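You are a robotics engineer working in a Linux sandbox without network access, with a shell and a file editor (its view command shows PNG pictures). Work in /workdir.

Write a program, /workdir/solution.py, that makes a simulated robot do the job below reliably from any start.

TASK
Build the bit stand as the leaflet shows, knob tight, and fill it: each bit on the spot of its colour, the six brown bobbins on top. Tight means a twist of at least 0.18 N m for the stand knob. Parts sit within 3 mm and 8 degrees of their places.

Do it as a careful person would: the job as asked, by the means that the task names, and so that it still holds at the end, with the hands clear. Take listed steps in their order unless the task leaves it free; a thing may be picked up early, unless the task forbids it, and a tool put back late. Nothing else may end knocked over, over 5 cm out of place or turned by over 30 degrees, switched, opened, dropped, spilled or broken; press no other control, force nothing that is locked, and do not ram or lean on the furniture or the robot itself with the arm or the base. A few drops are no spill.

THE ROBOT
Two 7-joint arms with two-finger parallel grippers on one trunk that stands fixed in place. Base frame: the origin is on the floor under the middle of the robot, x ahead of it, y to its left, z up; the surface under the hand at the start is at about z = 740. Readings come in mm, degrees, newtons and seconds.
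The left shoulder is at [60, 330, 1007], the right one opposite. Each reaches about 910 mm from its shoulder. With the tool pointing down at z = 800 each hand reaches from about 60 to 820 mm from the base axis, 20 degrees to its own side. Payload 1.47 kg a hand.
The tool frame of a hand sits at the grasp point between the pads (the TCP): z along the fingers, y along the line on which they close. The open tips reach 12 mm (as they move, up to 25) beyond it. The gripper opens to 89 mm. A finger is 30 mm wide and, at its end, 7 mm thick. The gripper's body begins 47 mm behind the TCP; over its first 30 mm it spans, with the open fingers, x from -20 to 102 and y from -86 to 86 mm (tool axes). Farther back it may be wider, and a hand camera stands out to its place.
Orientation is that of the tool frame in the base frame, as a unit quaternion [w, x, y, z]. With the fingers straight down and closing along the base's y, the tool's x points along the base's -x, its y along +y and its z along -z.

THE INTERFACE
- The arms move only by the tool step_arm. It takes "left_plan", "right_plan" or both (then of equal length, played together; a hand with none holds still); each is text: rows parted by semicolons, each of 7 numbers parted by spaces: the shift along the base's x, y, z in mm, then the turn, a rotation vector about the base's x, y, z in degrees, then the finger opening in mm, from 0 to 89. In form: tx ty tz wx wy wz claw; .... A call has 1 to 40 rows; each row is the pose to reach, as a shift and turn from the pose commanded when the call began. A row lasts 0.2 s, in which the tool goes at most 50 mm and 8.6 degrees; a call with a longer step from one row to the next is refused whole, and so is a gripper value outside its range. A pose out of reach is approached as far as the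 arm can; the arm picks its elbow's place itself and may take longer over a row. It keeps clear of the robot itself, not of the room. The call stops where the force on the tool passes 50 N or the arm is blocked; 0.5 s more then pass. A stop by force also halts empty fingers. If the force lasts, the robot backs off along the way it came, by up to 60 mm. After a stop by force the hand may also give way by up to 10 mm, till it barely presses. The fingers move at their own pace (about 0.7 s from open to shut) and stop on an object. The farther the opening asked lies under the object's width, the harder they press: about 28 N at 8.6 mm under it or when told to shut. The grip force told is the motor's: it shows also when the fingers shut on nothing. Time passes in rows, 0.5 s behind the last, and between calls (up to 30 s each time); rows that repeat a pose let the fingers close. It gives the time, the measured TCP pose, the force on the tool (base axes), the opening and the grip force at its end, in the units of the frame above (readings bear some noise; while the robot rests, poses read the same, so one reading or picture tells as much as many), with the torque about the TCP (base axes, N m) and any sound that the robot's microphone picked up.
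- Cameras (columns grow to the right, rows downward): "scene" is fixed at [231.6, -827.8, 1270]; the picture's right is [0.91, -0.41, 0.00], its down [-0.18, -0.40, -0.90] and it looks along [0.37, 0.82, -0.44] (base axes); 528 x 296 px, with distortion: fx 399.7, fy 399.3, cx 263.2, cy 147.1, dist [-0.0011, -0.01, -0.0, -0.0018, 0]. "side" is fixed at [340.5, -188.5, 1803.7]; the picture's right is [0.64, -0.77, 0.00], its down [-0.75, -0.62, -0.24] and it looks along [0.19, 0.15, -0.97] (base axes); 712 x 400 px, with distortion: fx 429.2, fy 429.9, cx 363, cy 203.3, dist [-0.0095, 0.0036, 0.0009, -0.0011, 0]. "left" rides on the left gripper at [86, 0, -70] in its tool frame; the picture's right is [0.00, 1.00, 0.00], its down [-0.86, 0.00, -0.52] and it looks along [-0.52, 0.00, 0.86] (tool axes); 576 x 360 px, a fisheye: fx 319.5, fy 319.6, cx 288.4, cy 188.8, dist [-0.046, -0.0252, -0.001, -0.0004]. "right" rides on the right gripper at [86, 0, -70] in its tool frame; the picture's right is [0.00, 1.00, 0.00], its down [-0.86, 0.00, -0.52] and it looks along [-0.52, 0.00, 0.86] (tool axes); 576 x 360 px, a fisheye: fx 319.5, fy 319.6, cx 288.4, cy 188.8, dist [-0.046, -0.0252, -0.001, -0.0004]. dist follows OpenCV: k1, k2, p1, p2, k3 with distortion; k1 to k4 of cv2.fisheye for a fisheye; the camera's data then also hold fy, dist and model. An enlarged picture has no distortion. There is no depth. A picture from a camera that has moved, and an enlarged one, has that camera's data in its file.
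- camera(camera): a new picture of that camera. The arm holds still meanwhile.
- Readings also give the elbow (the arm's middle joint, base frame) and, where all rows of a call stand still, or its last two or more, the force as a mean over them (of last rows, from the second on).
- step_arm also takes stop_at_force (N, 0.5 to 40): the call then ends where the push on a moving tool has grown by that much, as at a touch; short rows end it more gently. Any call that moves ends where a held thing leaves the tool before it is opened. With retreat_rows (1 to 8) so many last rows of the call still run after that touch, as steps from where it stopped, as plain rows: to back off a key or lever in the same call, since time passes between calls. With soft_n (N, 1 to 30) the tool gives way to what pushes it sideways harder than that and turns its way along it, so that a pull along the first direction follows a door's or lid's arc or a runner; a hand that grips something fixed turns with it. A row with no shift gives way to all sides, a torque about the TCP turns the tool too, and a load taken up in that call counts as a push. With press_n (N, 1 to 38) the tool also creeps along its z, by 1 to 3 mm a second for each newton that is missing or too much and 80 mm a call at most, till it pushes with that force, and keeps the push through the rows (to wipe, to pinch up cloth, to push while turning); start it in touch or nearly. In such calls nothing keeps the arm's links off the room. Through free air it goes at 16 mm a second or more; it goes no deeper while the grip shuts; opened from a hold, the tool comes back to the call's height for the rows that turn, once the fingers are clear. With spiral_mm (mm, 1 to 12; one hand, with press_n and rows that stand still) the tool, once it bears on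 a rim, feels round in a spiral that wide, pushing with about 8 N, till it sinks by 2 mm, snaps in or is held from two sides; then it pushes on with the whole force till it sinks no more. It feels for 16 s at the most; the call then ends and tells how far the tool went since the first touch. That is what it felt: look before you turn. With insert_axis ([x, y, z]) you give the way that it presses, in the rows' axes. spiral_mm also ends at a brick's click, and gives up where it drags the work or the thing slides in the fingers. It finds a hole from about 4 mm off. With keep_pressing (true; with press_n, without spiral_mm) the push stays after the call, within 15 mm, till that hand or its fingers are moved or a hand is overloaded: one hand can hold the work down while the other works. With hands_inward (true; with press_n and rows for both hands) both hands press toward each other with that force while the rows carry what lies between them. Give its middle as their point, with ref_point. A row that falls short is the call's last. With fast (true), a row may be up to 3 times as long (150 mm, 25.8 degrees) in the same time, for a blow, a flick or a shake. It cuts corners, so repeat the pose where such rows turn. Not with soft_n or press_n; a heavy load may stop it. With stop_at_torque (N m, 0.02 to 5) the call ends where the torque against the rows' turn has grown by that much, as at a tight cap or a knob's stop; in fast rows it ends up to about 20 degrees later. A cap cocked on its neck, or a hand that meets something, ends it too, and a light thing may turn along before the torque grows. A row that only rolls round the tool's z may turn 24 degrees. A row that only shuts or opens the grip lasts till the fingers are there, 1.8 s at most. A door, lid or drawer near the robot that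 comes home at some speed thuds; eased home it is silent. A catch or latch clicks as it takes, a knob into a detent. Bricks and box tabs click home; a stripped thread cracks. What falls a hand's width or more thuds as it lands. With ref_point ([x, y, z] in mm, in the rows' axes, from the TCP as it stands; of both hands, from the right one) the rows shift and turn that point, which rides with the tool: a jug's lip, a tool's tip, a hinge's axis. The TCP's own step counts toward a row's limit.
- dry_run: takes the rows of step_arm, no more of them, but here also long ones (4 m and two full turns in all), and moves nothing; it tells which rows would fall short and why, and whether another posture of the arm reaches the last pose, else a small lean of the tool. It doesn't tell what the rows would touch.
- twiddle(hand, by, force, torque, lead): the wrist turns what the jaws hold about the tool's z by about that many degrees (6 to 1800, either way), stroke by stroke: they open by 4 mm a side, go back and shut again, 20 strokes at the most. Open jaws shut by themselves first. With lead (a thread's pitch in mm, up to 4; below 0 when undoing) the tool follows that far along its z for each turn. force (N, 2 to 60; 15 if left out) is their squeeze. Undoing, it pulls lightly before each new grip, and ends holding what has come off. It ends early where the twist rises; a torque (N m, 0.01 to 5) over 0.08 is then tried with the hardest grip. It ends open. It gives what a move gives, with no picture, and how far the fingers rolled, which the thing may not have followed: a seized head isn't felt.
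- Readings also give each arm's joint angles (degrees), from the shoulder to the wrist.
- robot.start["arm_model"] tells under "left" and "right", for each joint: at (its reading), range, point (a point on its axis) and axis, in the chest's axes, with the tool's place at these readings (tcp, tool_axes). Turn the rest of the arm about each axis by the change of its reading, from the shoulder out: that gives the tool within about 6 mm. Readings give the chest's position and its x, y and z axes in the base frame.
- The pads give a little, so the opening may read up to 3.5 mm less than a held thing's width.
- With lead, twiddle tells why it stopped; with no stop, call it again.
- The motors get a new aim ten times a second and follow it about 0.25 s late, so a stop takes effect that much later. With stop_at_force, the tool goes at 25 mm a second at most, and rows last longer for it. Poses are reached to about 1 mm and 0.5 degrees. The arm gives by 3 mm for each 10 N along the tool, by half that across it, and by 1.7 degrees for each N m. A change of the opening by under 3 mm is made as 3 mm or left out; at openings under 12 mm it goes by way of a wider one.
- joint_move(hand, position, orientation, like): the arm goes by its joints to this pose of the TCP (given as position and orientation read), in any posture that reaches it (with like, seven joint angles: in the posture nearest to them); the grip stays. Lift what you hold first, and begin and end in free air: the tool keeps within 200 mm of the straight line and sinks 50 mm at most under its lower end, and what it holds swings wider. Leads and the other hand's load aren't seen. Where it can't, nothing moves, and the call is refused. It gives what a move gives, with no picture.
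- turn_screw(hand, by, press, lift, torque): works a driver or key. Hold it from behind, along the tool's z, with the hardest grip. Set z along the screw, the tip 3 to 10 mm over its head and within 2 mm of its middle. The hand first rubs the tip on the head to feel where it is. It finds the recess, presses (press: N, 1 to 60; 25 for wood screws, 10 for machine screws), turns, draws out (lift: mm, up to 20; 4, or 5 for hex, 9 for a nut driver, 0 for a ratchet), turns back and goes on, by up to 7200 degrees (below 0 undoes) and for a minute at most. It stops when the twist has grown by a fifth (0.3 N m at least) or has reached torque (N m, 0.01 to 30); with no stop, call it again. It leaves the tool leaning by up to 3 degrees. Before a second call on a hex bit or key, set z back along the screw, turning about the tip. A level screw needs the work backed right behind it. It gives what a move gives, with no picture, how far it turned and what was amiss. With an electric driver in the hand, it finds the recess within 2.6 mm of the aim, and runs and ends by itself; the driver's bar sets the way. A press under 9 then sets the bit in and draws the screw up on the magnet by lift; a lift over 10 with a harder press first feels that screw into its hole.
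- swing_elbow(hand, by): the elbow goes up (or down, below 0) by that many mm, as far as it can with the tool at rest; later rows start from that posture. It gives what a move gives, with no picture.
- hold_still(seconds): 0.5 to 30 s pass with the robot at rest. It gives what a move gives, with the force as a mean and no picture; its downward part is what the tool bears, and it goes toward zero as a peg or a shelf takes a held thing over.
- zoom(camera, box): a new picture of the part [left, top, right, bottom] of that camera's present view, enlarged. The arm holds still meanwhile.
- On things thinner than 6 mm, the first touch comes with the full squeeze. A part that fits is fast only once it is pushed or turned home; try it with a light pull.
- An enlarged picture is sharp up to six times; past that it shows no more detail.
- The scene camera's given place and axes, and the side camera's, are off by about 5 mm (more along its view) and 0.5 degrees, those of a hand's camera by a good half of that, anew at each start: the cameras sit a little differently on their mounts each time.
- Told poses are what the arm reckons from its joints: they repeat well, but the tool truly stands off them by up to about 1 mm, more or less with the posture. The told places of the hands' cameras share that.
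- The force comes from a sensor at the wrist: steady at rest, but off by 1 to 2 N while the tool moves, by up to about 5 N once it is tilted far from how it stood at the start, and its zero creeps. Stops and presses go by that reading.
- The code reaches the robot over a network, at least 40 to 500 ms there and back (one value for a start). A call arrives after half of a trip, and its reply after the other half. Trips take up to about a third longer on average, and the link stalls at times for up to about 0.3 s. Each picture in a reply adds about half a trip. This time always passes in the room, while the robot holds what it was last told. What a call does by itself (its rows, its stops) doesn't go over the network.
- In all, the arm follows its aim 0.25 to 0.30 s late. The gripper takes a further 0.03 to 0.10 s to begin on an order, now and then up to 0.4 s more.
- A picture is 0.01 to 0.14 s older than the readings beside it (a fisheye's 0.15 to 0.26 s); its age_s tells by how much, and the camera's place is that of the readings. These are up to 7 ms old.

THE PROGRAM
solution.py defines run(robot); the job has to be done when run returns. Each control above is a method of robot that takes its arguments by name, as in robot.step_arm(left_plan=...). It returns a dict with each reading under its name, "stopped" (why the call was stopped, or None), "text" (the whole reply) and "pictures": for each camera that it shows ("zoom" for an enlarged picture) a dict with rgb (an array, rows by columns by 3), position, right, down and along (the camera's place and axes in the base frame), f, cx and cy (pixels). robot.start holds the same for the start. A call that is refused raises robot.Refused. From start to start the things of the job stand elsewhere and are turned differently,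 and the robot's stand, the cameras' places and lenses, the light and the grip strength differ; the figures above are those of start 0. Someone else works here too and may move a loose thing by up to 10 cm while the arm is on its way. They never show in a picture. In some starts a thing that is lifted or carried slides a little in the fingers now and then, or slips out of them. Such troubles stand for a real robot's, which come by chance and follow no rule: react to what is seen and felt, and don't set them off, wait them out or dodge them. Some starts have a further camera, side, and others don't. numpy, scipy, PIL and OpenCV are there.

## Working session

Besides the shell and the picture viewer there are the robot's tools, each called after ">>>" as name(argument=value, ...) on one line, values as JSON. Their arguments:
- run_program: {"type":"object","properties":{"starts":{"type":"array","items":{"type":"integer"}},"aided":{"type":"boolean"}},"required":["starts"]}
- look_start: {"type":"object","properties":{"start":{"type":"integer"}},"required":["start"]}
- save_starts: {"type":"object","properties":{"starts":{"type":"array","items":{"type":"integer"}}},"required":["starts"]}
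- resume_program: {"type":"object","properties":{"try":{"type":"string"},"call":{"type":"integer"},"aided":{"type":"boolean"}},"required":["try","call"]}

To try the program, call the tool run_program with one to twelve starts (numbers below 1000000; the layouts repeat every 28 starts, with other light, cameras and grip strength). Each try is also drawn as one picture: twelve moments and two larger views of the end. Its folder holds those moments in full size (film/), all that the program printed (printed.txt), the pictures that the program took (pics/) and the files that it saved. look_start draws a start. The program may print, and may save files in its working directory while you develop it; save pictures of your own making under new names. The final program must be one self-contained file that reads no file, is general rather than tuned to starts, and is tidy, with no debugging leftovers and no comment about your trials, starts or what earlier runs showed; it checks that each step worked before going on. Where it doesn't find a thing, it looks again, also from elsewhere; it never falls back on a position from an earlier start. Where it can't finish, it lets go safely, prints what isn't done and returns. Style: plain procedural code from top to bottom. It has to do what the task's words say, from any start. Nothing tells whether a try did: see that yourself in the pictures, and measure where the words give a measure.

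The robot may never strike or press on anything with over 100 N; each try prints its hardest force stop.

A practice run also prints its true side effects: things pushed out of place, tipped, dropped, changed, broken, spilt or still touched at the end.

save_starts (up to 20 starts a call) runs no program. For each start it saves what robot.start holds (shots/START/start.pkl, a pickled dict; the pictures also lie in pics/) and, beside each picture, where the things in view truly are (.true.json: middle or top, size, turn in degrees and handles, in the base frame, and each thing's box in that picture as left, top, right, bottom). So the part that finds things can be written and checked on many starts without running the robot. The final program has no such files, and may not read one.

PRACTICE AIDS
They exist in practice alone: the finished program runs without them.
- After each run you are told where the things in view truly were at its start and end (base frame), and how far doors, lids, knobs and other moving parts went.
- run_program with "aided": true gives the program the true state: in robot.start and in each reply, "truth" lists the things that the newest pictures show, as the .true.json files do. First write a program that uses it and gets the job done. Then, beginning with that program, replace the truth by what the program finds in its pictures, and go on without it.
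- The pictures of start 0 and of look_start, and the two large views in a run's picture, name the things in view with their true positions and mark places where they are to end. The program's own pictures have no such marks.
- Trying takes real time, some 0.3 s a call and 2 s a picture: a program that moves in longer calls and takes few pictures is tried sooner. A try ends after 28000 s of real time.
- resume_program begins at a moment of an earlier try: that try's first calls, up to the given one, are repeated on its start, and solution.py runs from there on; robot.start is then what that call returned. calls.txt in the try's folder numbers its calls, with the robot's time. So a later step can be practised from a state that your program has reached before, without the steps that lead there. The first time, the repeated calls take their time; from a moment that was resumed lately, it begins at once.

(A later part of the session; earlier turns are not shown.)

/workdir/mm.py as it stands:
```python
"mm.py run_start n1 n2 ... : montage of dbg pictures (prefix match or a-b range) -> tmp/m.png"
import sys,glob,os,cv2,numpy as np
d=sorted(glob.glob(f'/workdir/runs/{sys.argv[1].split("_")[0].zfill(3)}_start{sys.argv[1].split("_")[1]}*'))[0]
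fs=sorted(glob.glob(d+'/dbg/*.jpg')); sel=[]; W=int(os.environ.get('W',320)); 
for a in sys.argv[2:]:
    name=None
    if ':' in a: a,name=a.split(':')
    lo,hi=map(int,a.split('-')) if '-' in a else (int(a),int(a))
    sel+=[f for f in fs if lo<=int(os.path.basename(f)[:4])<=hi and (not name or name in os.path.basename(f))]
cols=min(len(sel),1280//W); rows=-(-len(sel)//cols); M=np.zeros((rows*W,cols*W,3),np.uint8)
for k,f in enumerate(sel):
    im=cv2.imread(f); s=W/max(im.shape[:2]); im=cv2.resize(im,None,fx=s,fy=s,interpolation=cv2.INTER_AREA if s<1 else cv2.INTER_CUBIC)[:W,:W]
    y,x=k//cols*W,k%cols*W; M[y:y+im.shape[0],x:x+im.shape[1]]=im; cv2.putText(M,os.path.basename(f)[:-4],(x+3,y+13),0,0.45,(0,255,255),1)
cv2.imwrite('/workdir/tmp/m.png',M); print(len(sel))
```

```bash
cd /workdir; for s in 15 16 18; do echo "#### $s"; grep -v "^ *#\|^ *fit \|^ *grip\|^ *seat\|^ *cal\|^ *tip\|^ *beside\|^  File\|^    [a-zA-Z_~^]\|^      *[~^]" runs/027_start$s/log.txt | cut -c1-260 | awk '/STAGED/{f=1} f' | head -50; done
```

```text
#### 15
STAGED [ 776.08 -183.46  787.4 ] [ 0.5   0.01 -0.87]
=== brown bobbin call 92 t184 real 263 cpu 27
   stock 3.4s brown81@782,-177,746/0.0 brown71@763,-321,756/-0.2 brown67@661,-192,760/0.1 black59@656,-89,783/-1.0
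   stock 1.7s brown80@782,-178,746/0.0
   plan_fitting 0.8s <kind=brown p=[ 781.72 -177.57  746.41] R=[ 0.01 -1.    0.01] score=0.80> [[left, right], None]
   plan_shifting 0.8s None
   plan_shove 0.4s None
brown bobbin: the brown part is hemmed in
=== brown bobbin call 105 t203 real 291 cpu 32
   stock 2.8s brown81@782,-178,746/0.0
   plan_fitting 1.3s <kind=brown p=[ 781.73 -177.69  746.4 ] R=[ 0.01 -1.    0.01] score=0.81> [[left, right], None]
   plan_shifting 1.7s None
   plan_shove 1.0s None
brown bobbin: the brown part is hemmed in
=== brown bobbin call 111 t214 real 306 cpu 36
   stock 1.7s brown80@782,-178,746/-0.0
   plan_fitting 0.6s <kind=brown p=[ 781.8  -177.74  746.37] R=[ 0.01 -1.   -0.  ] score=0.80> [[left, right], None]
   plan_shifting 0.6s None
   plan_shove 0.3s None
brown bobbin: the brown part is hemmed in
=== brown bobbin call 117 t226 real 318 cpu 39
   stock 4.7s brown81@782,-178,746/0.0
   plan_fitting 1.2s <kind=brown p=[ 781.76 -177.87  746.39] R=[ 0.01 -1.    0.  ] score=0.81> [[left, right], None]
   plan_shifting 1.2s None
   plan_shove 0.4s None
brown bobbin: the brown part is hemmed in
=== brown bobbin call 123 t236 real 335 cpu 42
   stock 3.4s brown81@782,-178,747/0.0
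   plan_fitting 0.6s <kind=brown p=[ 781.81 -177.54  746.54] R=[ 0.01 -1.    0.03] score=0.81> [[left, right], None]
   plan_shifting 0.7s None
   plan_shove 0.3s None
brown bobbin: the brown part is hemmed in
=== brown bobbin call 129 t246 real 350 cpu 46
   stock 4.5s brown78@782,-178,747/-0.0
   plan_fitting 1.2s <kind=brown p=[ 781.67 -177.64  746.52] R=[ 0.01 -1.   -0.02] score=0.78> [[left, right], None]
   plan_shifting 1.9s None
   plan_shove 0.8s None
brown bobbin: the brown part is hemmed in
=== brown bobbin call 135 t257 real 371 cpu 49
   stock 6.1s brown81@782,-178,746/0.0
   plan_fitting 1.9s <kind=brown p=[ 781.75 -177.59  746.39] R=[ 0.01 -1.    0.  ] score=0.81> [[left, right], None]
   plan_shifting 2.8s None
   plan_shove 1.1s None
brown bobbin: the brown part is hemmed in
=== brown bobbin call 141 t268 real 394 cpu 53
   stock 8.5s brown77@782,-178,747/-0.0
   plan_fitting 2.9s <kind=brown p=[ 781.8  -177.63  746.51] R=[ 0.01 -1.   -0.02] score=0.77> [[left, right], None]
   plan_shifting 3.1s None
   plan_shove 0.9s None
brown bobbin: the brown part is hemmed in
#### 16
STAGED [398.53 -78.45 789.21] [-0.77  0.46 -0.45]
=== tier call 162 t291 real 402 cpu 44
   stock 36.5s tier64@425,-43,756/-0.6
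   stock 10.8s 
   stock 9.2s tier65@425,-44,756/-0.6
   stock 14.8s 
   stock 9.2s tier66@425,-44,756/-0.6
   stock 10.8s 
   stock 29.8s black86@677,79,756/-0.1 red86@766,218,759/-0.0 white85@737,305,757/-0.3 brown84@580,-211,756/0.0 brown83@771,-258,756/-0.0 pink83@745,127,758/0.1 purple80@749,161,760/0.0 blue80@689,230,757/0.2 orange79@737,27,757/-0.3 grey77@677,174,760/-0.0 br
   stock 12.1s orange79@736,27,756/-0.0 black77@676,80,755/-0.0
   stock 12.7s brown81@735,-72,756/0.0 orange81@737,27,756/-0.0 black81@677,80,755/0.0 pink80@746,127,757/-0.0 brown78@733,-153,756/0.0 purple75@749,161,760/-0.0 grey69@677,174,760/0.0 knob59@620,-40,796/1.0
   stock 18.7s tier76@424,-45,756/-0.6
   stock 11.6s 
   stock 8.5s tier64@425,-44,756/-0.6
   stock 10.1s 
tier: no loose tier part is in sight
=== tier call 294 t647 real 905 cpu 204
   stock 31.3s brown84@736,-72,756/-0.1 pink83@745,127,757/0.0 brown83@714,-239,760/0.0 brown83@580,-211,756/0.0 white82@736,305,757/-0.1 black79@677,80,755/-0.0 brown79@770,-257,757/-0.4 purple79@749,161,760/0.0 orange78@737,27,757/-0.3 grey78@677,173,760/0.1
Traceback (most recent call last):
dev.Cut: time

END calls 322 real 1000 cpu 235
#### 18
STAGED [782.76  80.05 789.2 ] [ 0.26  0.   -0.97]
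=== white bit call 91 t166 real 256 cpu 27
   stock 5.9s brown84@747,85,755/-0.0 pink81@773,104,757/0.0 orange79@714,114,756/0.1 green75@703,165,758/0.2 brown73@764,-34,756/0.0 grey72@725,190,760/0.0 purple68@652,124,764/0.2 grey61@679,3,781/-0.6 white59@786,85,747/0.0
   stock 3.4s brown84@747,84,755/-0.0 pink75@773,104,757/0.0
   stock 11.1s brown85@747,85,755/-0.0 pink80@773,104,757/0.0 orange80@714,114,756/0.0 brown76@764,-34,755/0.0 green75@703,166,758/0.2 grey71@725,190,760/0.0 purple67@653,125,764/0.0 white58@786,85,747/0.0
   stock 4.0s brown84@747,84,755/0.0 pink75@773,104,757/0.0
   stock 26.8s tier96@499,-211,795/1.0 brown84@764,-35,756/-0.0 yellow83@581,326,760/0.0 pink82@773,104,758/0.1 red82@736,337,760/-0.1 brown81@734,-202,757/-0.3 orange80@714,112,757/-0.4 brown80@747,85,756/-0.1 brown79@733,-272,755/0.0 blue76@676,231,757/0.0 b
   stock 13.6s brown83@747,84,755/-0.0 pink75@773,104,757/0.0
   plan_fitting 3.1s <kind=white p=[785.96  85.28 746.92] R=[-0.01  1.    0.02] score=0.54> [[right, left], None]
   plan_shifting 2.5s None
   plan_shove 8.9s None
   plan_shifting 1.2s [left, <kind=pink p=[-9.  0. 20.] R=[0.87 0.   0.5 ] lean=-120 touch=[0. 0. 0.]>, [769.75 104.06 778.74], z[ 0.53 -0.03 -0.85]]
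=== white bit call 166 t306 real 475 cpu 64
   stock 13.7s tier94@499,-210,795/1.0 brown84@747,85,757/-0.2 red84@735,338,759/0.0 brown84@764,-34,756/-0.1 yellow83@581,326,760/-0.0 brown82@733,-202,755/-0.0 grey81@725,189,760/0.1 orange80@713,113,757/-0.3 green78@703,166,763/0.3 brown78@733,-272,756/0.0 
   stock 2.4s brown83@747,84,755/0.0 white68@786,85,747/0.0
   plan_fitting 0.5s <kind=white p=[785.94  85.23 746.89] R=[-0.01  1.    0.02] score=0.68> [[right, left], None]
   plan_shifting 0.6s None
   plan_shove 1.5s [left, [784.24 122.75 766.96], z[ 0.34 -0.   -0.94], [ -0.01 -98.     0.  ]]
=== white bit call 205 t384 real 571 cpu 83
   stock 2.9s brown82@764,-34,755/0.0 white58@786,-7,747/0.0
   plan_fitting 0.6s <kind=white p=[785.64  -6.67 746.9 ] R=[0.05 1.   0.02] score=0.58> [[right, left], None]
   plan_shifting 0.6s None
   plan_shove 0.9s None
   plan_shifting 0.5s [right, <kind=brown p=[11.  0. 20.] R=[-0.87  0.    0.5 ] lean=120 touch=[0. 0. 0.]>, [763.88 -34.77 778.16], z[ 0.3   0.41 -0.86]]
=== white bit call 230 t441 real 636 cpu 89
   stock 2.5s white58@786,-6,747/0.0
   plan_fitting 0.6s <kind=white p=[785.61  -6.45 746.89] R=[0.04 1.   0.02] score=0.58> [[right, left], None]
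   plan_shifting 0.7s None
   plan_shove 1.3s [right, [781.15  38.31 771.93], z[ 0.33  0.24 -0.91], [ -0.01 -98.     0.  ]]
=== white bit call 243 t477 real 674 cpu 94
   stock 2.1s 
   stock 13.2s tier95@499,-211,795/1.0 brown85@733,-203,756/-0.0 grey82@725,190,760/0.1 brown81@747,85,757/-0.4 brown80@602,-293,755/0.0 orange79@713,113,757/-0.3 brown78@687,-343,756/-0.2 yellow77@580,326,760/0.0 red77@735,338,759/-0.1 green76@703,166,759/-0.
   stock 2.4s 
   stock 1.9s brown71@747,85,756/-0.1
   stock 5.2s tier95@499,-210,795/1.0 brown81@384,-157,746/0.0 pink75@383,22,748/-0.0
white bit: no loose white part is in sight
=== white bit call 313 t592 real 815 cpu 120
   stock 12.5s tier96@499,-211,795/1.0 brown84@385,-158,746/0.0 brown83@747,85,756/0.1 red83@735,337,760/0.3 yellow83@581,326,760/-0.0 brown81@733,-272,755/0.0 blue79@676,233,758/0.1 orange79@713,113,759/0.3 brown78@602,-294,756/-0.0 green76@703,165,758/0.2 gr
   stock 2.5s 
   stock 4.1s brown74@733,-202,757/-0.2
   stock 5.9s tier94@499,-211,795/1.0 brown79@384,-157,748/-0.4 pink75@384,22,748/0.0 grey58@564,334,760/-0.4
white bit: no loose white part is in sight
=== white bit call 374 t692 real 941 cpu 146
   stock 13.3s tier94@499,-211,795/1.0 grey86@725,190,760/0.1 brown82@747,85,757/-0.3 brown81@601,-294,758/0.2 orange80@713,112,758/-0.5 brown80@733,-202,755/-0.0 brown79@686,-344,755/0.0 yellow78@580,326,760/0.1 green77@703,166,759/0.2 red77@735,338,759/-0.0 
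Traceback (most recent call last):
dev.Cut: time

END calls 402 real 1000 cpu 160
```

```bash
cd /workdir; for s in 21 22 23 24 25; do echo "#### $s"; grep -v "^ *#\|^ *fit \|^ *grip\|^ *seat\|^ *stock\|^ *cal\|^ *tip\|^ *beside\|^  File\|^    [a-zA-Z_~^]\|^      *[~^]" runs/027_start$s/log.txt | cut -c1-200 | awk '/STAGED|TEST DROP/{f=1} f' | head -20; done
```

```text
#### 21
TEST DROP
tier: dropped
=== tier call 129 t225 real 309 cpu 31
   plan_fitting 2.0s <kind=tier p=[ 649.5  -103.8   834.12] R=[-0.05 -0.29  0.96] score=0.87> [[left, right], [right, <kind=tier p=[-6.  0. 14.] R=[-0.34  0.   -0.94] lean=20 touch=[0. 0. 0.]>, [650.5
Traceback (most recent call last):
dev.Cut: test over: done=True

END calls 180 real 484 cpu 57
#### 22
STAGED [ 395.89 -211.12  790.93] [-0.7  -0.4  -0.58]
=== tier call 134 t236 real 342 cpu 32
   plan_fitting 0.4s <kind=tier p=[ 400.51 -228.61  755.85] R=[ 0.72  0.35 -0.6 ] score=0.65> [[right, left], None]
   plan_shifting 1.6s [left, <kind=tier p=[ -0.   -34.35  46.3 ] R=[ 0. -1.  0.] touch=[-17.15  29.7  -34.35]>, [ 390.54 -212.58  810.32], z[-0.32 -0.61 -0.73]]
=== tier call 169 t326 real 500 cpu 56
   plan_fitting 0.7s <kind=tier p=[ 365.89 -187.45  786.14] R=[-0. -0.  1.] score=0.85> [[right, left], [left, <kind=tier p=[-6.  0. 14.] R=[-0.34  0.   -0.94] lean=20 touch=[0. 0. 0.]>, [ 371.76 -178
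Traceback (most recent call last):
dev.Cut: test over: done=True

END calls 211 real 583 cpu 59
#### 23
TEST DROP
tier: dropped
=== tier call 135 t273 real 341 cpu 31
   plan_fitting 1.2s <kind=tier p=[ 504.08 -141.27  793.61] R=[-0.19 -0.    0.98] score=0.86> [[right, left], [left, <kind=tier p=[-6.  0. 14.] R=[-0.17  0.   -0.98] lean=10 touch=[0. 0. 0.]>, [ 493.4
Traceback (most recent call last):
dev.Cut: test over: done=True

END calls 214 real 593 cpu 64
#### 24
TEST DROP
tier: dropped
=== tier call 133 t244 real 335 cpu 32
   plan_fitting 5.1s <kind=tier p=[ 687.12 -125.11  811.86] R=[ 0.32 -0.44  0.84] score=0.89> [[left, right], [right, <kind=tier p=[ 6.  0. 14.] R=[-0.17  0.   -0.98] lean=10 touch=[0. 0. 0.]>, [ 693.
Traceback (most recent call last):
dev.Cut: test over: done=True

END calls 182 real 536 cpu 63
#### 25
TEST DROP
tier: dropped
=== tier call 132 t262 real 354 cpu 31
   plan_fitting 1.4s <kind=tier p=[ 533.63 -109.21  774.77] R=[-0.28 -0.5  -0.82] score=0.70> [[right, left], None]
   plan_shifting 2.7s [right, <kind=tier p=[ -0.   -34.35  46.3 ] R=[ 0. -1.  0.] touch=[-17.15 -29.7  -34.35]>, [500.16 -94.55 819.37], z[ 0.93  0.05 -0.35]]
=== tier call 170 t362 real 549 cpu 59
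   plan_fitting 1.0s <kind=tier p=[ 400.57 -108.07  785.68] R=[-0.  0.  1.] score=0.84> [[right, left], [right, <kind=tier p=[-6.  0. 14.] R=[ 0.  0. -1.] lean=0 touch=[0. 0. 0.]>, [ 405.37 -104.45  7
Traceback (most recent call last):
dev.Cut: test over: done=True

END calls 209 real 637 cpu 63
```

```bash
cd /workdir; cat src/f_survey.py
```

```text
# ---------------------------------------------------------------- looking around

SURVEY = [(x, y) for xs, y in (((510, 730), -350), ((730, 510), -120), ((510, 730), 110), ((730, 510), 340)) for x in xs]
OUTSKIRTS = [(400, -500), (620, -540), (380, -260), (380, -40), (380, 200), (400, 440), (620, 520)]


def peer(hand, target, span, aside=0.0, back=0.0):
    """A picture of the target from above, or from as near to that as the arm gets."""
    outward = unit(flat(target - shoulder(hand)))
    eye = at_height(target, 1085) + aside * np.cross(UP, outward) - back * outward
    choices = sorted(grid([0, 50, -50, 100, -100, 160, 230], [0, 60, -60, 120, -120]).reshape(-1, 2), key=length)
    p, R = map(np.array, zip(*[camera_pose(eye - retreat * outward, target, spin(roll) @ outward) for retreat, roll in choices]))
    p[:, 2] = np.maximum(p[:, 2], CRUISE)
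    for i in np.flatnonzero(postures(hand, p, R)[1] > 12)[:1]:
        travel(hand, p[i], R[i])
        return look(hand, target, span)
    raise Setback("a place is out of sight")


def hand_for_view(point):
    """The hand that holds something; else the one on the side of this point, opened wide."""
    if rig.grip:
        return rig.grip.hand
    return open_wide("left" if point[1] > -10 else "right")


def open_wide(hand):
    if rig.claw[hand] < 80:
        rise(hand)
        set_claw(hand, 89)
    return hand


def overview(places, shift=(0, 0)):
    views = []
    for place in places:
        target = at_height(np.r_[np.add(place, shift), 0], TABLE + 10)
        try:
            views.append(peer(hand_for_view(target), target, 285))
        except Setback as setback:
            print("skipping a view:", setback)
    return views


def stereo(target, span):
    hand = hand_for_view(target)
    return [peer(hand, target, span, aside + world.chance.normal(0, 25 * world.doubt), 25) for aside in (-70, 70)]


def calibrate_on_fingers(hand):
    """Finds how the camera sits from its pictures of the fingers; gives (view, points on the fingers, their pixels)."""
    peer(hand, np.array([520, 0.7 * shoulder(hand)[1], TABLE]), 100)
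    marks = []
    for width in (24, 60):
        set_claw(hand, width)
        view = look(hand, placed(Record(p=pose(hand)[0], R=pose(hand)[1]), 8 * UP), width + 45)
        view.clear[:] = 1
        shape, p, R = finger_shape(opening(hand)), view.tcp, view.tool
        if not marks:
            p, R, _ = fit([view], shape, p, R, freedom((4, 4, 4), axes=R))
        p, R, score = fit([view], shape, p, R, freedom((1, 1, 1), (0.4, 0.4, 0.4), R))
        if score < 0.25:
            raise Setback(f"the {hand} camera does not show its fingers")
        points = grid([-15, 15], [-width / 2, width / 2], [-10, 22]).reshape(-1, 3)
        marks.append((view, view.tcp + points @ view.tool.T, project(view, p + points @ R.T)))
        if len(marks) == 1:
            rig.offset[hand] = np.r_[(view.eye - p) @ R - CAMERA_AT, turn_between(CAMERA_AXES, R.T @ view.axes.T)]
    return marks


def calibrate_on_base(hand, finger_marks):
    """Refines how the camera sits with pictures of the base at three rolls of the wrist, and learns the wood's colour."""
    base, marks = world.base, []
    R = frame(0.4 * unit(flat(base.p - shoulder(hand))) - UP, UP)
    open_wide(hand)
    for roll in (0, 110, -110):
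        travel(hand, base.p - 225 * R[:, 2], R @ spin(roll))
        view = look(hand, base.p, 180)
        seen = fit([view], BASE_SHAPE, base.p, base.R, freedom((6, 6, 2)))[0]
        seen, turned, score = fit([view], BASE_SHAPE, seen, base.R, freedom((2, 2, 2), (0.3, 0.3, 0.7)))
        if score < 0.4:
            raise Setback("the base is not where it was")
        marks.append((view, project(view, seen + BASE_SOCKETS @ turned.T)))

    def misses(x):
        sockets = base.p + x[6:9] + BASE_SOCKETS @ (base.R @ spin(x[9])).T
        on_base = [project(mounted(view, x[:6]), sockets) - pixels for view, pixels in marks]
        on_fingers = [0.5 * (project(mounted(view, x[:6]), points) - pixels) for view, points, pixels in finger_marks]
        return np.vstack(on_base + on_fingers).ravel()
    solution = least_squares(misses, np.r_[rig.offset[hand], np.zeros(4)])
    if np.sqrt(np.mean(solution.fun ** 2)) > 1.5:
        raise Setback(f"the {hand} camera's pictures do not agree")
    rig.offset[hand] = solution.x[:6]
    rig.wood[hand] = rig.wood[hand] + np.median(colours_at([mounted(view) for view, _ in marks], base.p + ring(35, 0)), 0)
    return base.p[2] + solution.x[8]


def get_bearings():
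    """Calibrates both hand cameras and maps the table."""
    finger_marks = {hand: calibrate_on_fingers(hand) for hand in HANDS}
    views = overview(SURVEY, world.chance.normal(0, 40 * world.doubt, 2))
    find_base(views, TABLE + MAT_THICKNESS + BASE_THICKNESS, 3)
    top = np.mean([calibrate_on_base(hand, finger_marks[hand]) for hand in reversed(HANDS)])
    views = [mounted(view) for view in views]
    find_base(views, top, 0.3)
    find_furnishings(views)
    take_stock(views)


def job_of(kind):
    return next(job for job in world.jobs if job.kind == kind)


def seat_of(job):
    """The job's part as it is to sit on the stand, with its pose in the frame of the robot."""
    return out_of(world.base.p, world.base.R, job)


def fitted():
    return [seat_of(job) for job in world.jobs if job.done]


def turn_tier(R):
    """Notes how the tier is turned on the base; the bobbins' seats turn with it."""
    change = spin(wrap(azimuth(R[:, 0]) - azimuth(seat_of(job_of("tier")).R[:, 0]), 60))
    for job in world.jobs:
        if job.kind in ("tier", "brown"):
            job.p, job.R = change @ job.p, change @ job.R


def find_stand():
    """Finds the base anew around its last place, or else anywhere on the table; gives the views that show it."""
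    top = world.base.p[2]
    try:
        views = stereo(world.base.p, 320)
        find_base(views, top, 0)
    except Setback:
        views = overview(SURVEY, world.chance.normal(0, 30, 2))
        find_base(views, top, 0)
    if job_of("tier").done:
        above_it = [body for part in fitted() if part.step > job_of("tier").step for body in bodies(part)]
        tier = refit(views, seat_of(job_of("tier")), freedom((0.5, 0.5, 0.5), (0, 0, 10)), above_it)
        if tier.score > 0.45:
            turn_tier(tier.R)
    world.stand_known = True
    return views


def settle(part):
    """Corrects the height of a part that is about on the ground."""
    z, radius = np.vstack(PROFILES[part.kind]).T
    core = placed(part, np.outer(z, UP))
    gap = np.min(core[:, 2] - radius * length(flat(part.R[:, 2])) - ground(core))
    part.p = part.p - UP * gap * (-7 < gap < 3)


def take_stock(views):
    """Notes the loose parts that these views show; trusts a guess less at a place where it has failed before."""
    wanted, spots = {job.kind for job in world.jobs if not job.done}, placed(world.base, BASE_SOCKETS + 5 * UP)
    seen = [part for part in detect(views, wanted) if length(part.p - spots).min() > 9
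            and not any(same_place(part, done) for done in fitted() if done.kind == part.kind)]
    for part in seen:
        settle(part)
        part.trust = part.score - 0.04 * sum(kind == part.kind and length(flat(part.p - p)) < 10 for kind, p in world.misses)
    unseen = [part for part in world.parts
              if not showing_whole(views, part.p, 25) and not any(same_place(part, new) for new in seen)]
    world.parts = sorted(seen + unseen, key=lambda part: -part.trust)
    return sorted(seen, key=lambda part: -part.trust)


def loose_parts():
    """The surest guesses, as many of each kind as are neither fitted nor held."""
    left = [job.kind for job in world.jobs if not job.done]
    counts = {kind: left.count(kind) - bool(rig.grip and rig.grip.kind == kind) for kind in left}
    return [part for kind, count in counts.items() for part in [part for part in world.parts if part.kind == kind][:count]]


def forget(part):
    world.parts = [known for known in world.parts if known is not part]


def locate(kind):
    """Finds a loose part of this kind and measures its pose; searches ever wider if it is not where it was."""
    searches, tries = [(SURVEY, 40), (OUTSKIRTS, 20)], 0
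    while True:
        least = (0.54 if len(searches) == 2 else 0.51) - 0.03 * world.doubt
        guess = next((part for part in loose_parts() if part.kind == kind and (part.trust > least or len(searches) < 2)), None)
        if guess and tries < 4 and (world.last_seen is None or length(flat(guess.p - world.last_seen)) < 50):
            world.last_seen, tries = None, tries + 1
            for part in take_stock(stereo(guess.p - 10 * flat(guess.R[:, 2]), 150)):
                if part.kind == kind and part.score > least and length(flat(part.p - guess.p)) < 40:
                    world.parts.sort(key=lambda known: known is not part)
                    return part
            forget(guess)
            world.misses.append((kind, guess.p))
            if guess.trust > 0.58:
                world.last_seen = guess.p
        elif world.last_seen is not None:
            around, world.last_seen = world.last_seen, None
            take_stock(stereo(at_height(around, world.table), 290))
        elif searches:
            (places, scatter), tries = searches.pop(0), 0
            take_stock(overview(places, world.chance.normal(0, scatter, 2)))
        else:
            raise Setback(f"no loose {kind} part is in sight")
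```

```bash
cd /workdir; ls runs/027_start16/dbg | sed -n '1,200p' | tr '\n' ' ' | fold -w 250 | tail -8; W=320 python mm.py 27_16 162-200
```

```text
0004_peer.jpg 0007_calibrate_on_fingers.jpg 0010_calibrate_on_fingers.jpg 0014_peer.jpg 0017_calibrate_on_fingers.jpg 0020_calibrate_on_fingers.jpg 0024_peer.jpg 0027_peer.jpg 0030_peer.jpg 0033_peer.jpg 0038_peer.jpg 0041_peer.jpg 0044_peer.jpg 0047
_peer.jpg 0051_calibrate_on_base.jpg 0054_calibrate_on_base.jpg 0057_calibrate_on_base.jpg 0061_calibrate_on_base.jpg 0064_calibrate_on_base.jpg 0067_calibrate_on_base.jpg 0071_peer.jpg 0074_peer.jpg 0079_look_at.jpg 0085_look_at.jpg 0090_peer.jpg 00
93_peer.jpg 0096_peer.jpg 0099_peer.jpg 0102_peer.jpg 0105_peer.jpg 0110_look_at.jpg 0116_look_at.jpg 0121_find_rod.jpg 0124_find_rod.jpg 0127_look_at.jpg 0135_look_at.jpg 0140_peer.jpg 0144_peer.jpg 0149_look_at.jpg 0155_look_at.jpg 0165_peer.jpg 01
69_peer.jpg 0173_peer.jpg 0177_peer.jpg 0181_peer.jpg 0185_peer.jpg 0189_peer.jpg 0193_peer.jpg 0197_peer.jpg 0201_peer.jpg 0205_peer.jpg 0209_peer.jpg 0213_peer.jpg 0216_peer.jpg 0219_peer.jpg 0222_peer.jpg 0226_peer.jpg 0229_peer.jpg 0232_peer.jpg 
0235_peer.jpg 0238_peer.jpg 0241_peer.jpg 0244_peer.jpg 0247_peer.jpg 0251_peer.jpg 0254_peer.jpg 0257_peer.jpg 0260_peer.jpg 0264_peer.jpg 0267_peer.jpg 0270_peer.jpg 0274_peer.jpg 0278_peer.jpg 0282_peer.jpg 0286_peer.jpg 0290_peer.jpg 0294_peer.jp
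g 0298_peer.jpg 0301_peer.jpg 0304_peer.jpg 0307_peer.jpg 0311_peer.jpg 0314_peer.jpg 0317_peer.jpg 0320_peer.jpg 9
```

View /workdir/tmp/m.png

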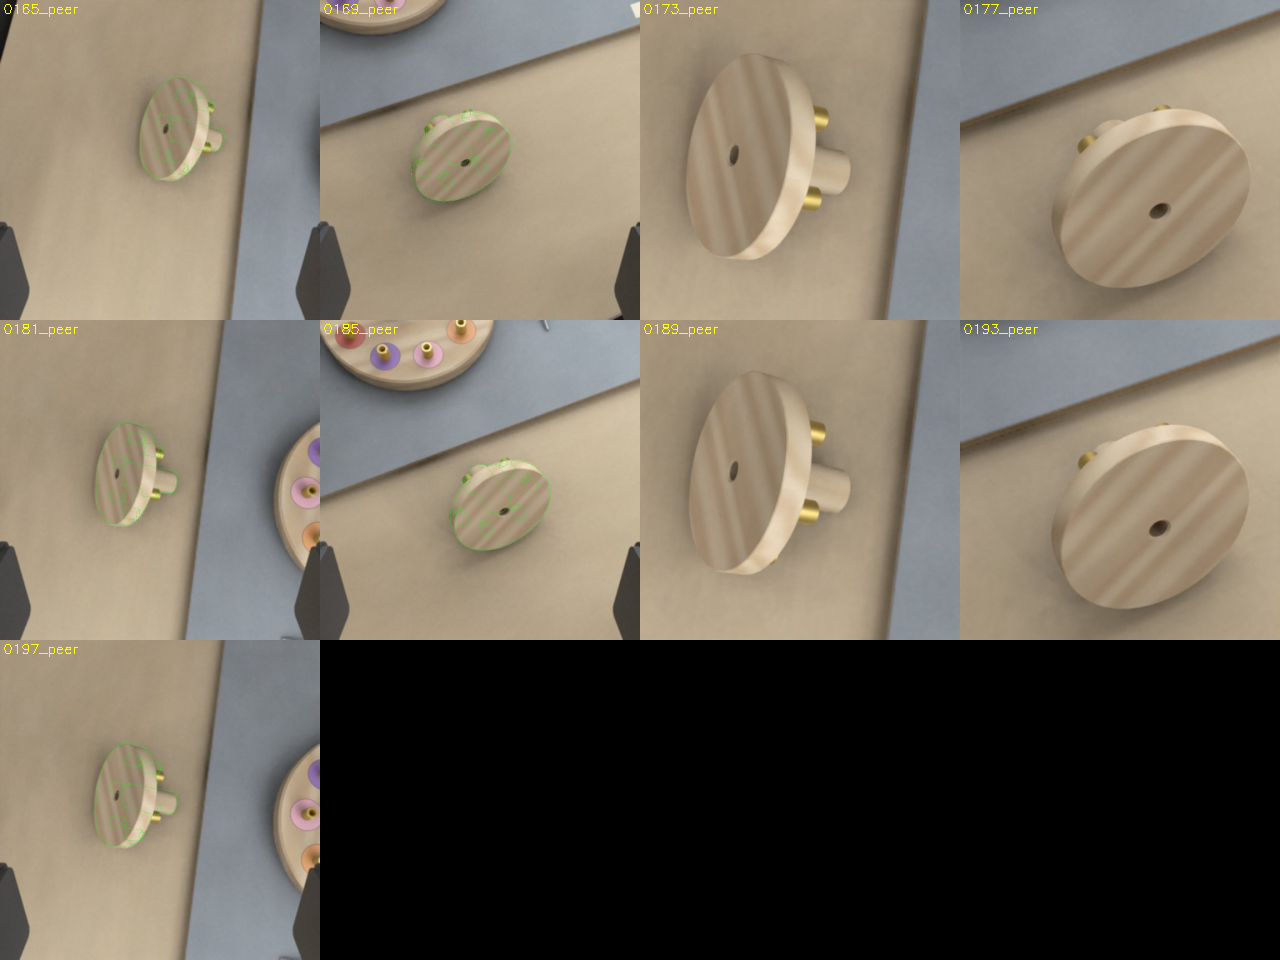

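```bash
cd /workdir; cat src/e_scene.py
```

```text
# ---------------------------------------------------------------- finding the mat, the racks, the leaflet and the base

CELL = 1.5  # of the map of the table
MAP = grid(310 + CELL * np.arange(400), -600 + CELL * np.arange(800), [0])[:, :, 0]
OVERHEAD = Record(eye=1e4 * UP, axes=np.diag([1.0, -1, -1]), f=1e4, centre=np.array([500, 500]), clear=np.ones((1000, 1000)))


def chroma(colour):
    return colour[..., [0, 2]] - colour[..., [1]]


def tint(view, colour):
    return chroma(colour) - rig.wood[view.hand]


def colours_at(views, points):
    """The tints seen at these points, from all views that show them."""
    return np.vstack([tint(view, sample(view.image, project(view, points[None])))[0, inside(view, project(view, points))]
                      for view in views])


def edge_field(image, blur):
    """Per pixel, the direction across the edge there as a complex number of twice its angle, of size 0 to 1."""
    slope = (cv2.Sobel(image, -1, 1, 0) + 1j * cv2.Sobel(image, -1, 0, 1)) / 8
    field = np.sum(slope ** 2, -1) / (np.sum(np.abs(slope) ** 2, -1) + 0.025 ** 2)
    return cv2.GaussianBlur(np.dstack([field.real, field.imag]).astype(np.float32), (0, 0), blur)


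def table_map(views, z, measure):
    """The mean over the views of a measure of their pictures, laid flat on the map at this height."""
    total, count = 0, 1e-6
    for view in views:
        pixels = project(view, MAP + z * UP)
        shown = inside(view, pixels, 8)[..., None]
        total, count = total + shown * measure(view, sample(cv2.blur(view.image, (3, 3)), pixels)), count + shown
    return total / count


def match(spectrum, cells, across, allowed=True):
    """How well and where (row, column) an outline lies best on an edge field; its cells and normals are complex numbers."""
    pattern = np.zeros(spectrum.shape, np.complex64)
    np.add.at(pattern, (np.rint(cells.imag).astype(int), np.rint(cells.real).astype(int)), across ** 2 / len(cells))
    score = np.fft.ifft2(spectrum * np.fft.fft2(pattern).conj()).real * allowed
    return score.max(), np.unravel_index(score.argmax(), score.shape)


def match_flat(views, shape, z, angles, allowed=True):
    """The place and turn at which the shape, seen from above at this height, lies best on edges."""
    spectrum = np.fft.fft2(table_map(views, z, lambda view, image: edge_field(image, 1.2)) @ [1, 1j])
    points, normals = outline(OVERHEAD, shape, np.zeros(3), np.eye(3))
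    cells, across = points @ [1j, 1, 0] / CELL, normals @ [1j, -1]
    matches = [match(spectrum, cells * phase, across * phase, allowed) for phase in np.exp(-1j * np.radians(angles))]
    best = np.argmax([score for score, _ in matches])
    return MAP[matches[best][1]] + z * UP, spin(angles[best])


def showing(views, points):
    return [view for view in views if inside(view, project(view, np.atleast_2d(points))).any()]


def showing_whole(views, point, radius):
    return [view for view in views if inside(view, project(view, point + ring(radius, 0, count=12))).all()]


def find_base(views, z, leeway):
    """Finds the base by its rim and spots, with its top near this height; their colours tell how it is turned."""
    p, R = match_flat(views, BASE_SHAPE[:10] + [(ring(BASE_RADIUS, -1, count=90), 0)], z, range(0, 36, 2))
    views = showing(views, p + BASE_SOCKETS)
    p, R, _ = fit(views, BASE_SHAPE, p, R, freedom((2, 2, leeway), (0, 0, 1.5)))
    seen = {i: colours_at(views, p + R @ foot + ring(11, 0)) for i, foot in enumerate(BASE_SOCKETS) if views}
    seen = {i: np.median(tints, 0) for i, tints in seen.items() if len(tints) > 8}
    if len(seen) < 6:
        raise Setback("the base is not in sight")
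    R = R @ spin(36 * np.argmin([sum(length(seen[i] - TINTS[SPOTS[i - k]]) for i in seen) for k in range(10)]))
    screens = [body for job in world.jobs if job.done for body in bodies(out_of(p, R, job))]
    p, R, score = fit(views, BASE_SHAPE, p, R, freedom((0.5, 0.5, 0), (0, 0, 0.5)), screens, scales=(1, 0.3))
    if score < 0.35:
        raise Setback("the base is not in sight")
    world.base = Record(p=p, R=R)


def find_slab(views, size, posts, z, angles):
    shape = [(slab(size, 0), 0)]
    p, R = match_flat(views, shape, z, angles)
    p, R, _ = fit(views, shape + sockets_shape(posts), p, R, freedom((1.5, 1.5, 0), (0, 0, angles[1] - angles[0])))
    return Record(p=p, R=R, size=size, posts=posts)


def find_leaflet(views):
    """The leaflet's foot is where the table beyond the mat turns paper white."""
    paper = table_map(views, world.table, lambda view, image: 1.0 * (tint(view, image) @ [-1, 1] > 0.17)[..., None])[..., 0] > 0.5
    beyond = (MAP - world.mat.p) @ world.mat.R[:, 0] > MAT_SIZE[0] / 2 + 4
    patch = cv2.morphologyEx((paper & beyond).astype(np.uint8), cv2.MORPH_OPEN, np.ones((3, 5)))
    columns = np.flatnonzero(patch.sum(0) > 4)
    foot = MAP[patch.argmax(0)[columns], columns]
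    world.leaflet = None
    if len(foot) > 100:
        foot = foot[np.abs(foot[:, 0] - np.median(foot[:, 0])) < 15]
        windows = np.abs(foot[:, 1] - MAP[0, :, 1:2]) < LEAFLET_SIZE[1] / 2
        middle = MAP[0, windows.sum(1) == windows.sum(1).max(), 1].mean()
        along = np.median(foot[len(foot) // 2:] - foot[:(len(foot) + 1) // 2], 0)
        p, R = np.array([np.median(foot[:, 0]), middle, world.table]), spin(azimuth(along) - 90) @ turn([0, LEAFLET_LEAN - 90, 0])
        p, R, _ = fit(views, [(slab(LEAFLET_SIZE, 0) + [LEAFLET_SIZE[0] / 2, 0, 0], 0)], p, R, freedom((2, 6, 0), (0, 0, 0.5)))
        world.leaflet = Record(p=p, R=R)


def find_furnishings(views):
    mat_top = world.base.p[2] - BASE_THICKNESS
    world.table = mat_top - MAT_THICKNESS
    world.mat = find_slab(views, MAT_SIZE, np.empty((0, 3)), mat_top, np.arange(-10, 10.1, 0.5))
    near = azimuth(world.mat.R[:, 0]) + np.arange(-12, 12.1, 1.5)
    world.racks = [find_slab(views, size, posts, mat_top + RACK_THICKNESS, near) for size, posts in RACKS]
    find_leaflet(views)


def ground(points):
    """The height of the table, mat, rack or base under each point."""
    height = np.full(np.shape(points)[:-1], world.table)
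    for top in [world.mat] + world.racks:
        height = np.where((np.abs((points - top.p) @ top.R[:, :2]) < np.array(top.size) / 2).all(-1), top.p[2], height)
    return np.where(length(flat(points - world.base.p)) < BASE_RADIUS, world.base.p[2], height)


def behind_leaflet(points):
    if world.leaflet is None:
        return np.zeros(np.shape(points)[:-1], bool)
    local = (flat(points) - flat(world.leaflet.p)) @ world.leaflet.R
    return (local[..., 0] > 5) & (np.abs(local[..., 1]) < LEAFLET_SIZE[1] / 2 + 40)


# ---------------------------------------------------------------- finding the loose parts

TILTS = ((0, 1), (12, 10), (23, 24), (37, 24), (55, 45), (76, 72), (90, 72), (110, 72), (130, 45), (155, 18), (180, 1))
AXES = np.vstack([UP * np.cos(np.radians(tilt)) + ring(np.sin(np.radians(tilt)), 0, count=count) for tilt, count in TILTS])


def depth_below(kind, axis):
    """How far the part reaches below its waist when its axis points this way."""
    z, radius = np.vstack(PROFILES[kind]).T
    slope = np.asarray(axis)[..., 2:]
    return np.max(radius * np.sqrt(np.maximum(1 - slope ** 2, 0)) - z * slope, -1)


def girth(kind):
    return 2 * PROFILES[kind][-1][:, 1].max()


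def along_ray(view, pixel, z):
    ray = np.append((pixel - view.centre) / view.f, 1) @ view.axes
    return view.eye + np.multiply.outer((z - view.eye[2]) / ray[2], ray)


def bodies(part):
    return [placed(part, points) for points, _ in SHAPES[part.kind]]


def likeness(view, kind, colours):
    """How well (0 to 1) colours of this view suit a kind of part."""
    spread = 0.15 if kind in SEATS else 0.08 + 0.1 * length(np.subtract(TINTS[kind], TINTS["grey"]))
    darkest, lightest = SHADES.get(kind, (-1.2, 0.7))
    if kind in SEATS and length(tint(view, view.backdrop)) < 0.15:  # the bare table is of a like tint, but paler
        lightest = -0.2
    light = (colours - view.backdrop).mean(-1)
    return np.exp(-0.5 * (length(tint(view, colours) - TINTS[kind]) / spread) ** 4) * (light > darkest) * (light < lightest)


def sheen(middle, one_side, other_side):
    """How much (0 to 1) the middle looks like a steel shank between its sides."""
    brighter = np.maximum(middle[..., 2] - np.maximum(one_side[..., 2], other_side[..., 2]), 0)
    unlike = np.sqrt(np.maximum(np.sum((middle - one_side) * (middle - other_side), -1), 0))
    return np.maximum(brighter / (brighter + 0.08), 0.6 * unlike / (unlike + 0.15))


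def peaks(values, size, least):
    rows, columns = np.nonzero((values == cv2.dilate(values, np.ones((size, size)))) & (values > least))
    return np.c_[columns, rows]


def patch_hints(likes):
    """Patches of a part's colour."""
    for kind, like in likes.items():
        core = 8 if kind in SEATS else 3
        like = cv2.morphologyEx(like, cv2.MORPH_CLOSE, np.ones((1, 1) if kind == "grey" else (8, 8)))
        patch = cv2.GaussianBlur(like, (0, 0), core) - cv2.GaussianBlur(like, (0, 0), 3 * core + 3)
        yield from ((kind, pixel) for pixel in peaks(patch, 11, 0.4))


def disc_hints(image, likes):
    """Grey discs: the grey bit on its head shows nothing else."""
    spokes = grid(np.arange(-13, 14), np.arange(-13, 14)) @ [1j, 1]
    rim = (np.abs(np.abs(spokes) - girth("grey") / 2) < 0.8) * np.exp(2j * np.angle(spokes))
    rim, disc, field = rim / np.abs(rim).sum(), np.abs(spokes) < 9, edge_field(image, 0.7)
    roundness = cv2.filter2D(field[..., 0], -1, rim.real) + cv2.filter2D(field[..., 1], -1, rim.imag)
    grey = cv2.filter2D(likes["grey"], -1, disc / disc.sum()) > 0.85
    yield from (("grey", pixel) for pixel in peaks(roundness * grey, 11, 0.35))


def shank_hints(image, likes):
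    """Heads at the ends of bright thin lines."""
    ways, lines = heading(np.arange(0, 180, 6))[:, :2], []
    for x, y in ways:
        shifts = [np.array([[1, 0, k * y], [0, 1, -k * x]]) for k in (-3, 3)]
        sides = [cv2.warpAffine(image, shift, image.shape[1::-1], borderMode=cv2.BORDER_REPLICATE) for shift in shifts]
        stroke = cv2.line(np.zeros((27, 27), np.float32), *((round(13 + k * x), round(13 + k * y)) for k in (-12, 12)), 1)
        lines.append(cv2.filter2D(sheen(image, *sides), -1, stroke / stroke.sum()))
    lines = np.array(lines)
    for column, row in peaks(lines.max(0), 13, 0.45):
        for side in (-1, 1):
            path = [column, row] + side * np.outer(np.arange(17, 25), ways[lines[:, row, column].argmax()])
            yield from ((kind, path.mean(0)) for kind in HEADS if sample(likes[kind], path[None]).mean() > 0.5)


def hints(view):
    """Kinds and pixels of possible parts, from the picture scaled to a pixel per mm."""
    scale = length(along_ray(view, view.centre, world.table + 15) - view.eye) / view.f
    image = cv2.resize(view.image, None, fx=scale, fy=scale, interpolation=cv2.INTER_AREA)
    likes = {kind: likeness(view, kind, image).astype(np.float32) for kind in TINTS}
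    found = [*patch_hints(likes), *disc_hints(image, likes), *shank_hints(image, likes)]
    return [(kind, (pixel + 0.5) / scale - 0.5) for kind, pixel in found]


def shank_sheen(view, kind, waists, axes):
    """For rows of poses of a bit, the mean sheen along its shank; a neutral 0.3 where that is out of sight."""
    heights = np.r_[-8, -4, np.linspace(3, HEADS[kind][0][0] - 2, 10)] - WAIST[kind]
    line = waists[:, None] + heights[:, None] * axes[:, None]
    across = np.cross(axes, unit(view.eye - waists))
    pixels = [project(view, line + k * unit(across)[:, None]) for k in (0, -3, 3)]
    facing = np.sum(axes * unit(view.eye - waists), 1, keepdims=True)
    bare = (heights[-1] + 2 - heights) * length(across)[:, None] > facing * girth(kind) / 2
    marks = np.where(bare & inside(view, pixels[0]), sheen(*(sample(view.image, row) for row in pixels)), 0.3)
    return marks[:, 2:].mean(1) * (1 - 0.7 * marks[:, :2].min(1) ** 2)


def credit(view, kind, waists, axes):
    """For rows of poses, how well (0 to 1) the view bears them out: the part's colour just inside its rim, another outside."""
    z, radius = np.vstack(PROFILES[kind][kind in HEADS:]).T
    sight = frame(waists - view.eye)
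    around = (sight @ ring(1, 0, count=16).T).transpose(0, 2, 1)
    slope = np.sum(around * axes[:, None], -1, keepdims=True)
    k = np.argmax(z * slope + radius * np.sqrt(np.maximum(1 - slope ** 2, 0)), -1)[..., None]
    rim = z[k] * axes[:, None] + radius[k] * unit(around - slope * axes[:, None])
    rim, around = (np.hstack([v, (v + np.roll(v, 1, 1)) / 2]) for v in (rim, around))
    pixels = [project(view, waists[:, None] + rim + step * around) for step in (-1.6, 1.6)]
    inner, outer = (sample(view.image, row) for row in pixels)
    contrast = length(inner - outer)
    marks = (0.15 + 0.85 * likeness(view, kind, inner)) * contrast / (contrast + 0.15)
    marks *= 1 - 0.5 * likeness(view, kind, outer) * (kind != "grey")
    head = np.where(inside(view, pixels[1]), marks, 0.25).mean(1)
    return np.sqrt(head * (0.15 + 0.85 * shank_sheen(view, kind, waists, axes))) if kind in HEADS else head


def floors_at(view, pixel):
    """The heights on which a part at this pixel could rest."""
    tier_top = world.base.p[2] + SEATS["tier"] + TIER_SOCKETS[0, 2]
    off_axis = length(flat(along_ray(view, pixel, tier_top + 7) - world.base.p)) if job_of("tier").done else np.inf
    return [ground(along_ray(view, pixel, world.table + 20))] * int(off_axis > 38) + [tier_top] * int(off_axis < 65)


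def best_poses(views, kind, pixel, floor):
    """The likeliest way in which a part could rest near this pixel of the first view, and others of much the same outline."""
    slant = np.abs(AXES[:, 2])
    odds = np.where((slant < 0.4) | (slant == 1) | (kind == "spacer"), 1, 0.8)
    waists, axes = along_ray(views[0], pixel, floor + depth_below(kind, AXES)) + 4 * flat(AXES) * (kind == "knob"), AXES
    for final in (False, True):
        score = np.mean([credit(view, kind, waists, axes) for view in views], 0) * odds
        if not final:
            chosen = np.r_[np.argsort(-score)[:10], np.argsort(-score * (slant > 0.6))[:6 * (kind in SEATS)], 0, -1]
            shifts = np.vstack([0 * UP, ring(0.09 * girth(kind), 0, count=8), ring(0.2 * girth(kind), 0, count=14)])
            waists = (waists[chosen, None] + shifts).reshape(-1, 3)
            axes, odds = (np.repeat(v[chosen], len(shifts), 0) for v in (axes, odds))
    along = axes @ axes[score.argmax()]
    rivals = [np.abs(along) < 0.6] * (kind in SEATS) + [along < 0] * (kind == "knob")
    best = [np.argmax(score * among) for among in [True] + rivals]
    return [Record(kind=kind, p=waists[i], R=frame(axes[i]), score=score[i]) for i in best]


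def tilting(part, angle):
    """A part's freedom to tilt; the tier's turn about its axis counts as well."""
    return freedom(turns=(angle, angle, angle * (part.kind == "tier")), axes=part.R)


def across_sight(view, part, shift, tilt, depth=0):
    """A part's freedom to shift across the line of sight, to tilt, and to shift along that line."""
    return np.vstack([freedom((shift, shift, depth), axes=frame(part.p - view.eye)), tilting(part, tilt)])


def refit(views, part, ways, screens=(), shape=None):
    """The part's pose from these views, near the given one."""
    facing = unit(np.mean([view.eye for view in views], 0) - part.p) @ part.R[:, 2]
    faces = [(height, radius) for side, height, radius in FACES.get(part.kind, []) if side * facing > 0.4]
    rings = [(ring(radius, height - WAIST[part.kind]), 4 + i) for i, (height, radius) in enumerate(faces)]
    p, R, score = fit(views, (shape or SHAPES[part.kind]) + rings, part.p, part.R, ways, screens)
    return Record(kind=part.kind, p=p, R=R, score=score)


def same_place(one, another):
    """Whether two guesses claim the same head or the same shank."""
    middles = [placed(part, PROFILES[part.kind][0][:, 0].mean() * UP) for part in (one, another)]
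    reach = 0.35 * (girth(one.kind) + girth(another.kind))
    return length(flat(one.p - another.p)) < reach or (
        length(flat(middles[0] - middles[1])) < 14 and abs(np.cross(one.R[:, 2], another.R[:, 2])[2]) < 0.15
        and abs(np.cross(one.R[:, 2], middles[0] - middles[1])[2]) < 3 and one.R[:, 2] @ another.R[:, 2] < 0)


def tier_guesses(view):
    """For every tilt against the line of sight, the pose of the tier in which its outline lies best on the view's edges."""
    scale = length(along_ray(view, view.centre, world.table) - view.eye) / view.f / 2
    field = edge_field(cv2.resize(view.image, None, fx=scale, fy=scale, interpolation=cv2.INTER_AREA), 1) @ [1, 1j]
    spectrum = np.fft.fft2(field.astype(np.complex64), [32 * (side // 32 + 2) for side in field.shape])
    (disc, _), hub = SHAPES["tier"][:2]
    for tilt in range(0, 181, 12):
        R = turn([0, tilt, 0])
        points, normals = outline(OVERHEAD, [(disc, 1 if tilt < 90 else 3), hub], np.zeros(3), R)
        score, cell, size, phase = max(
            ((*match(spectrum, points @ [1, -1j, 0] * size * phase, normals @ [1, 1j] * phase), size, phase)
             for size in (0.52, 0.57, 0.63) for phase in np.exp(2j * np.pi * np.arange(30) / 30)), key=lambda entry: entry[0])
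        pixel = (np.flip(cell) + 0.5) / scale - 0.5
        ray = np.append(pixel - view.centre, view.f) @ view.axes
        R = frame(ray, [phase.real, phase.imag, 0] @ view.axes) @ OVERHEAD.axes @ R
        p = view.eye + ray * scale / size
        if length(flat(p - world.base.p)) > BASE_RADIUS:
            p = along_ray(view, pixel, ground(p) + depth_below("tier", R[:, 2]))
        yield Record(kind="tier", p=p, R=R, score=score, view=view)


def measure_tier(views, guess, depth, angles=range(0, 60, 12)):
    """The tier's pose near a guess from one of these views, which may be this far off along the line of sight."""
    views = [guess.view] + [view for view in showing(views, guess.p) if view.hand == guess.view.hand and view is not guess.view]
    ways = across_sight(guess.view, guess, 4, 5, depth)
    tier = max((refit(views, changed(guess, R=guess.R @ spin(angle)), ways) for angle in angles), key=lambda tier: tier.score)
    tier = refit(views, tier, across_sight(guess.view, tier, 3, 4, 2))
    above_table = tier.p[2] - depth_below("tier", tier.R[:, 2]) > world.table - 12
    return changed(tier, score=(tier.score + 0.15) * above_table, view=guess.view)


def find_tier(views):
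    """The tier is looked for flat and off the base, by the rim of its disc; after a setback, also in any other pose."""
    p, R = match_flat(views, [(ring(45, 0, count=90), 0)], world.table + 18, [0], length(flat(MAP - world.base.p)) > 110)
    found = [measure_tier(views, Record(kind="tier", p=p + (WAIST["tier"] - 11) * UP, R=R, view=view), 3)
             for view in showing(views, p)[:1]]
    if job_of("tier").setbacks and not any(tier.score > 0.75 for tier in found):
        guesses = sorted((guess for view in views for guess in tier_guesses(view)), key=lambda guess: -guess.score)
        fits = [measure_tier(views, guess, 7, [0]) for guess in guesses[:16 + 3 * len(views)]]
        tier = measure_tier(views, max(fits, key=lambda tier: tier.score), 3)
        found += [tier] * int(tier.score > 0.58)
    return [Record(kind="tier", p=tier.p, R=tier.R, score=tier.score) for tier in found]


def mean_credit(views, part):
    return np.mean([credit(view, part.kind, part.p[None], part.R[None, :, 2]) for view in views])


def wholeness(views, part):
    """How well (0 to 1) the part's outline lies on edges all the way round."""
    traces = [(view, *outline(view, SHAPES[part.kind], part.p, part.R)) for view in views]
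    clarity = np.concatenate([edge_profiles(*trace, 1).max(1) for trace in traces if len(trace[1])] or [[0]])
    return np.exp(np.log(clarity + 0.05).mean())


def on_stand(part):
    return length(flat(part.p - world.base.p)) < BASE_RADIUS


def certainty(views, part):
    """How sure (0 to 1) a fitted guess is. A grey head has the mat's colour, so it takes an unbroken outline to tell one.
    The green bit's shank slopes and so looks dull; but off the stand nothing else has the colour of its head."""
    looks = mean_credit(views, part)
    if part.kind == "grey":
        return min(wholeness(views, part), looks + 0.12) + 0.03
    return np.sqrt(part.score * looks) + 0.1 * (part.kind == "green" and not on_stand(part))


def explained(view, kind, pixel):
    """Whether this pixel shows a part of this kind that is fitted already."""
    return any(covers(hull(view, bodies(part)[-1]), pixel[None])[0] for part in fitted() if part.kind == kind)


def detect(views, kinds):
    """The parts of these kinds that the views show, the surest first."""
    guesses = []
    for view in views:
        for kind, pixel in hints(view):
            if kind not in kinds or not inside(view, pixel, 8) or explained(view, kind, pixel):
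                continue
            for floor in floors_at(view, pixel):
                point = along_ray(view, pixel, floor + 7)
                if not behind_leaflet(point):
                    seeing = [view] + [v for v in showing_whole(views, point, 18) if v is not view and v.hand == view.hand]
                    guesses += [(guess, seeing) for guess in best_poses(seeing, kind, pixel, floor)]
    parts = find_tier(views) if "tier" in kinds and views else []
    for guess, seeing in sorted(guesses, key=lambda entry: -entry[0].score):
        if guess.score > 0.3 and not any(same_place(part, guess) and part.score > 0.65 and part.kind in HEADS for part in parts):
            shift, tilt = (2.5, 10) if guess.kind in SEATS else (1.5, 6)
            part = refit(seeing, guess, across_sight(seeing[0], guess, shift, tilt, 4 * (len(seeing) > 1)))
            parts.append(changed(part, score=certainty(seeing, part)))
    parts.sort(key=lambda part: -part.score)
    return [part for i, part in enumerate(parts) if part.score > 0.45 and not any(same_place(part, surer) for surer in parts[:i])]
```

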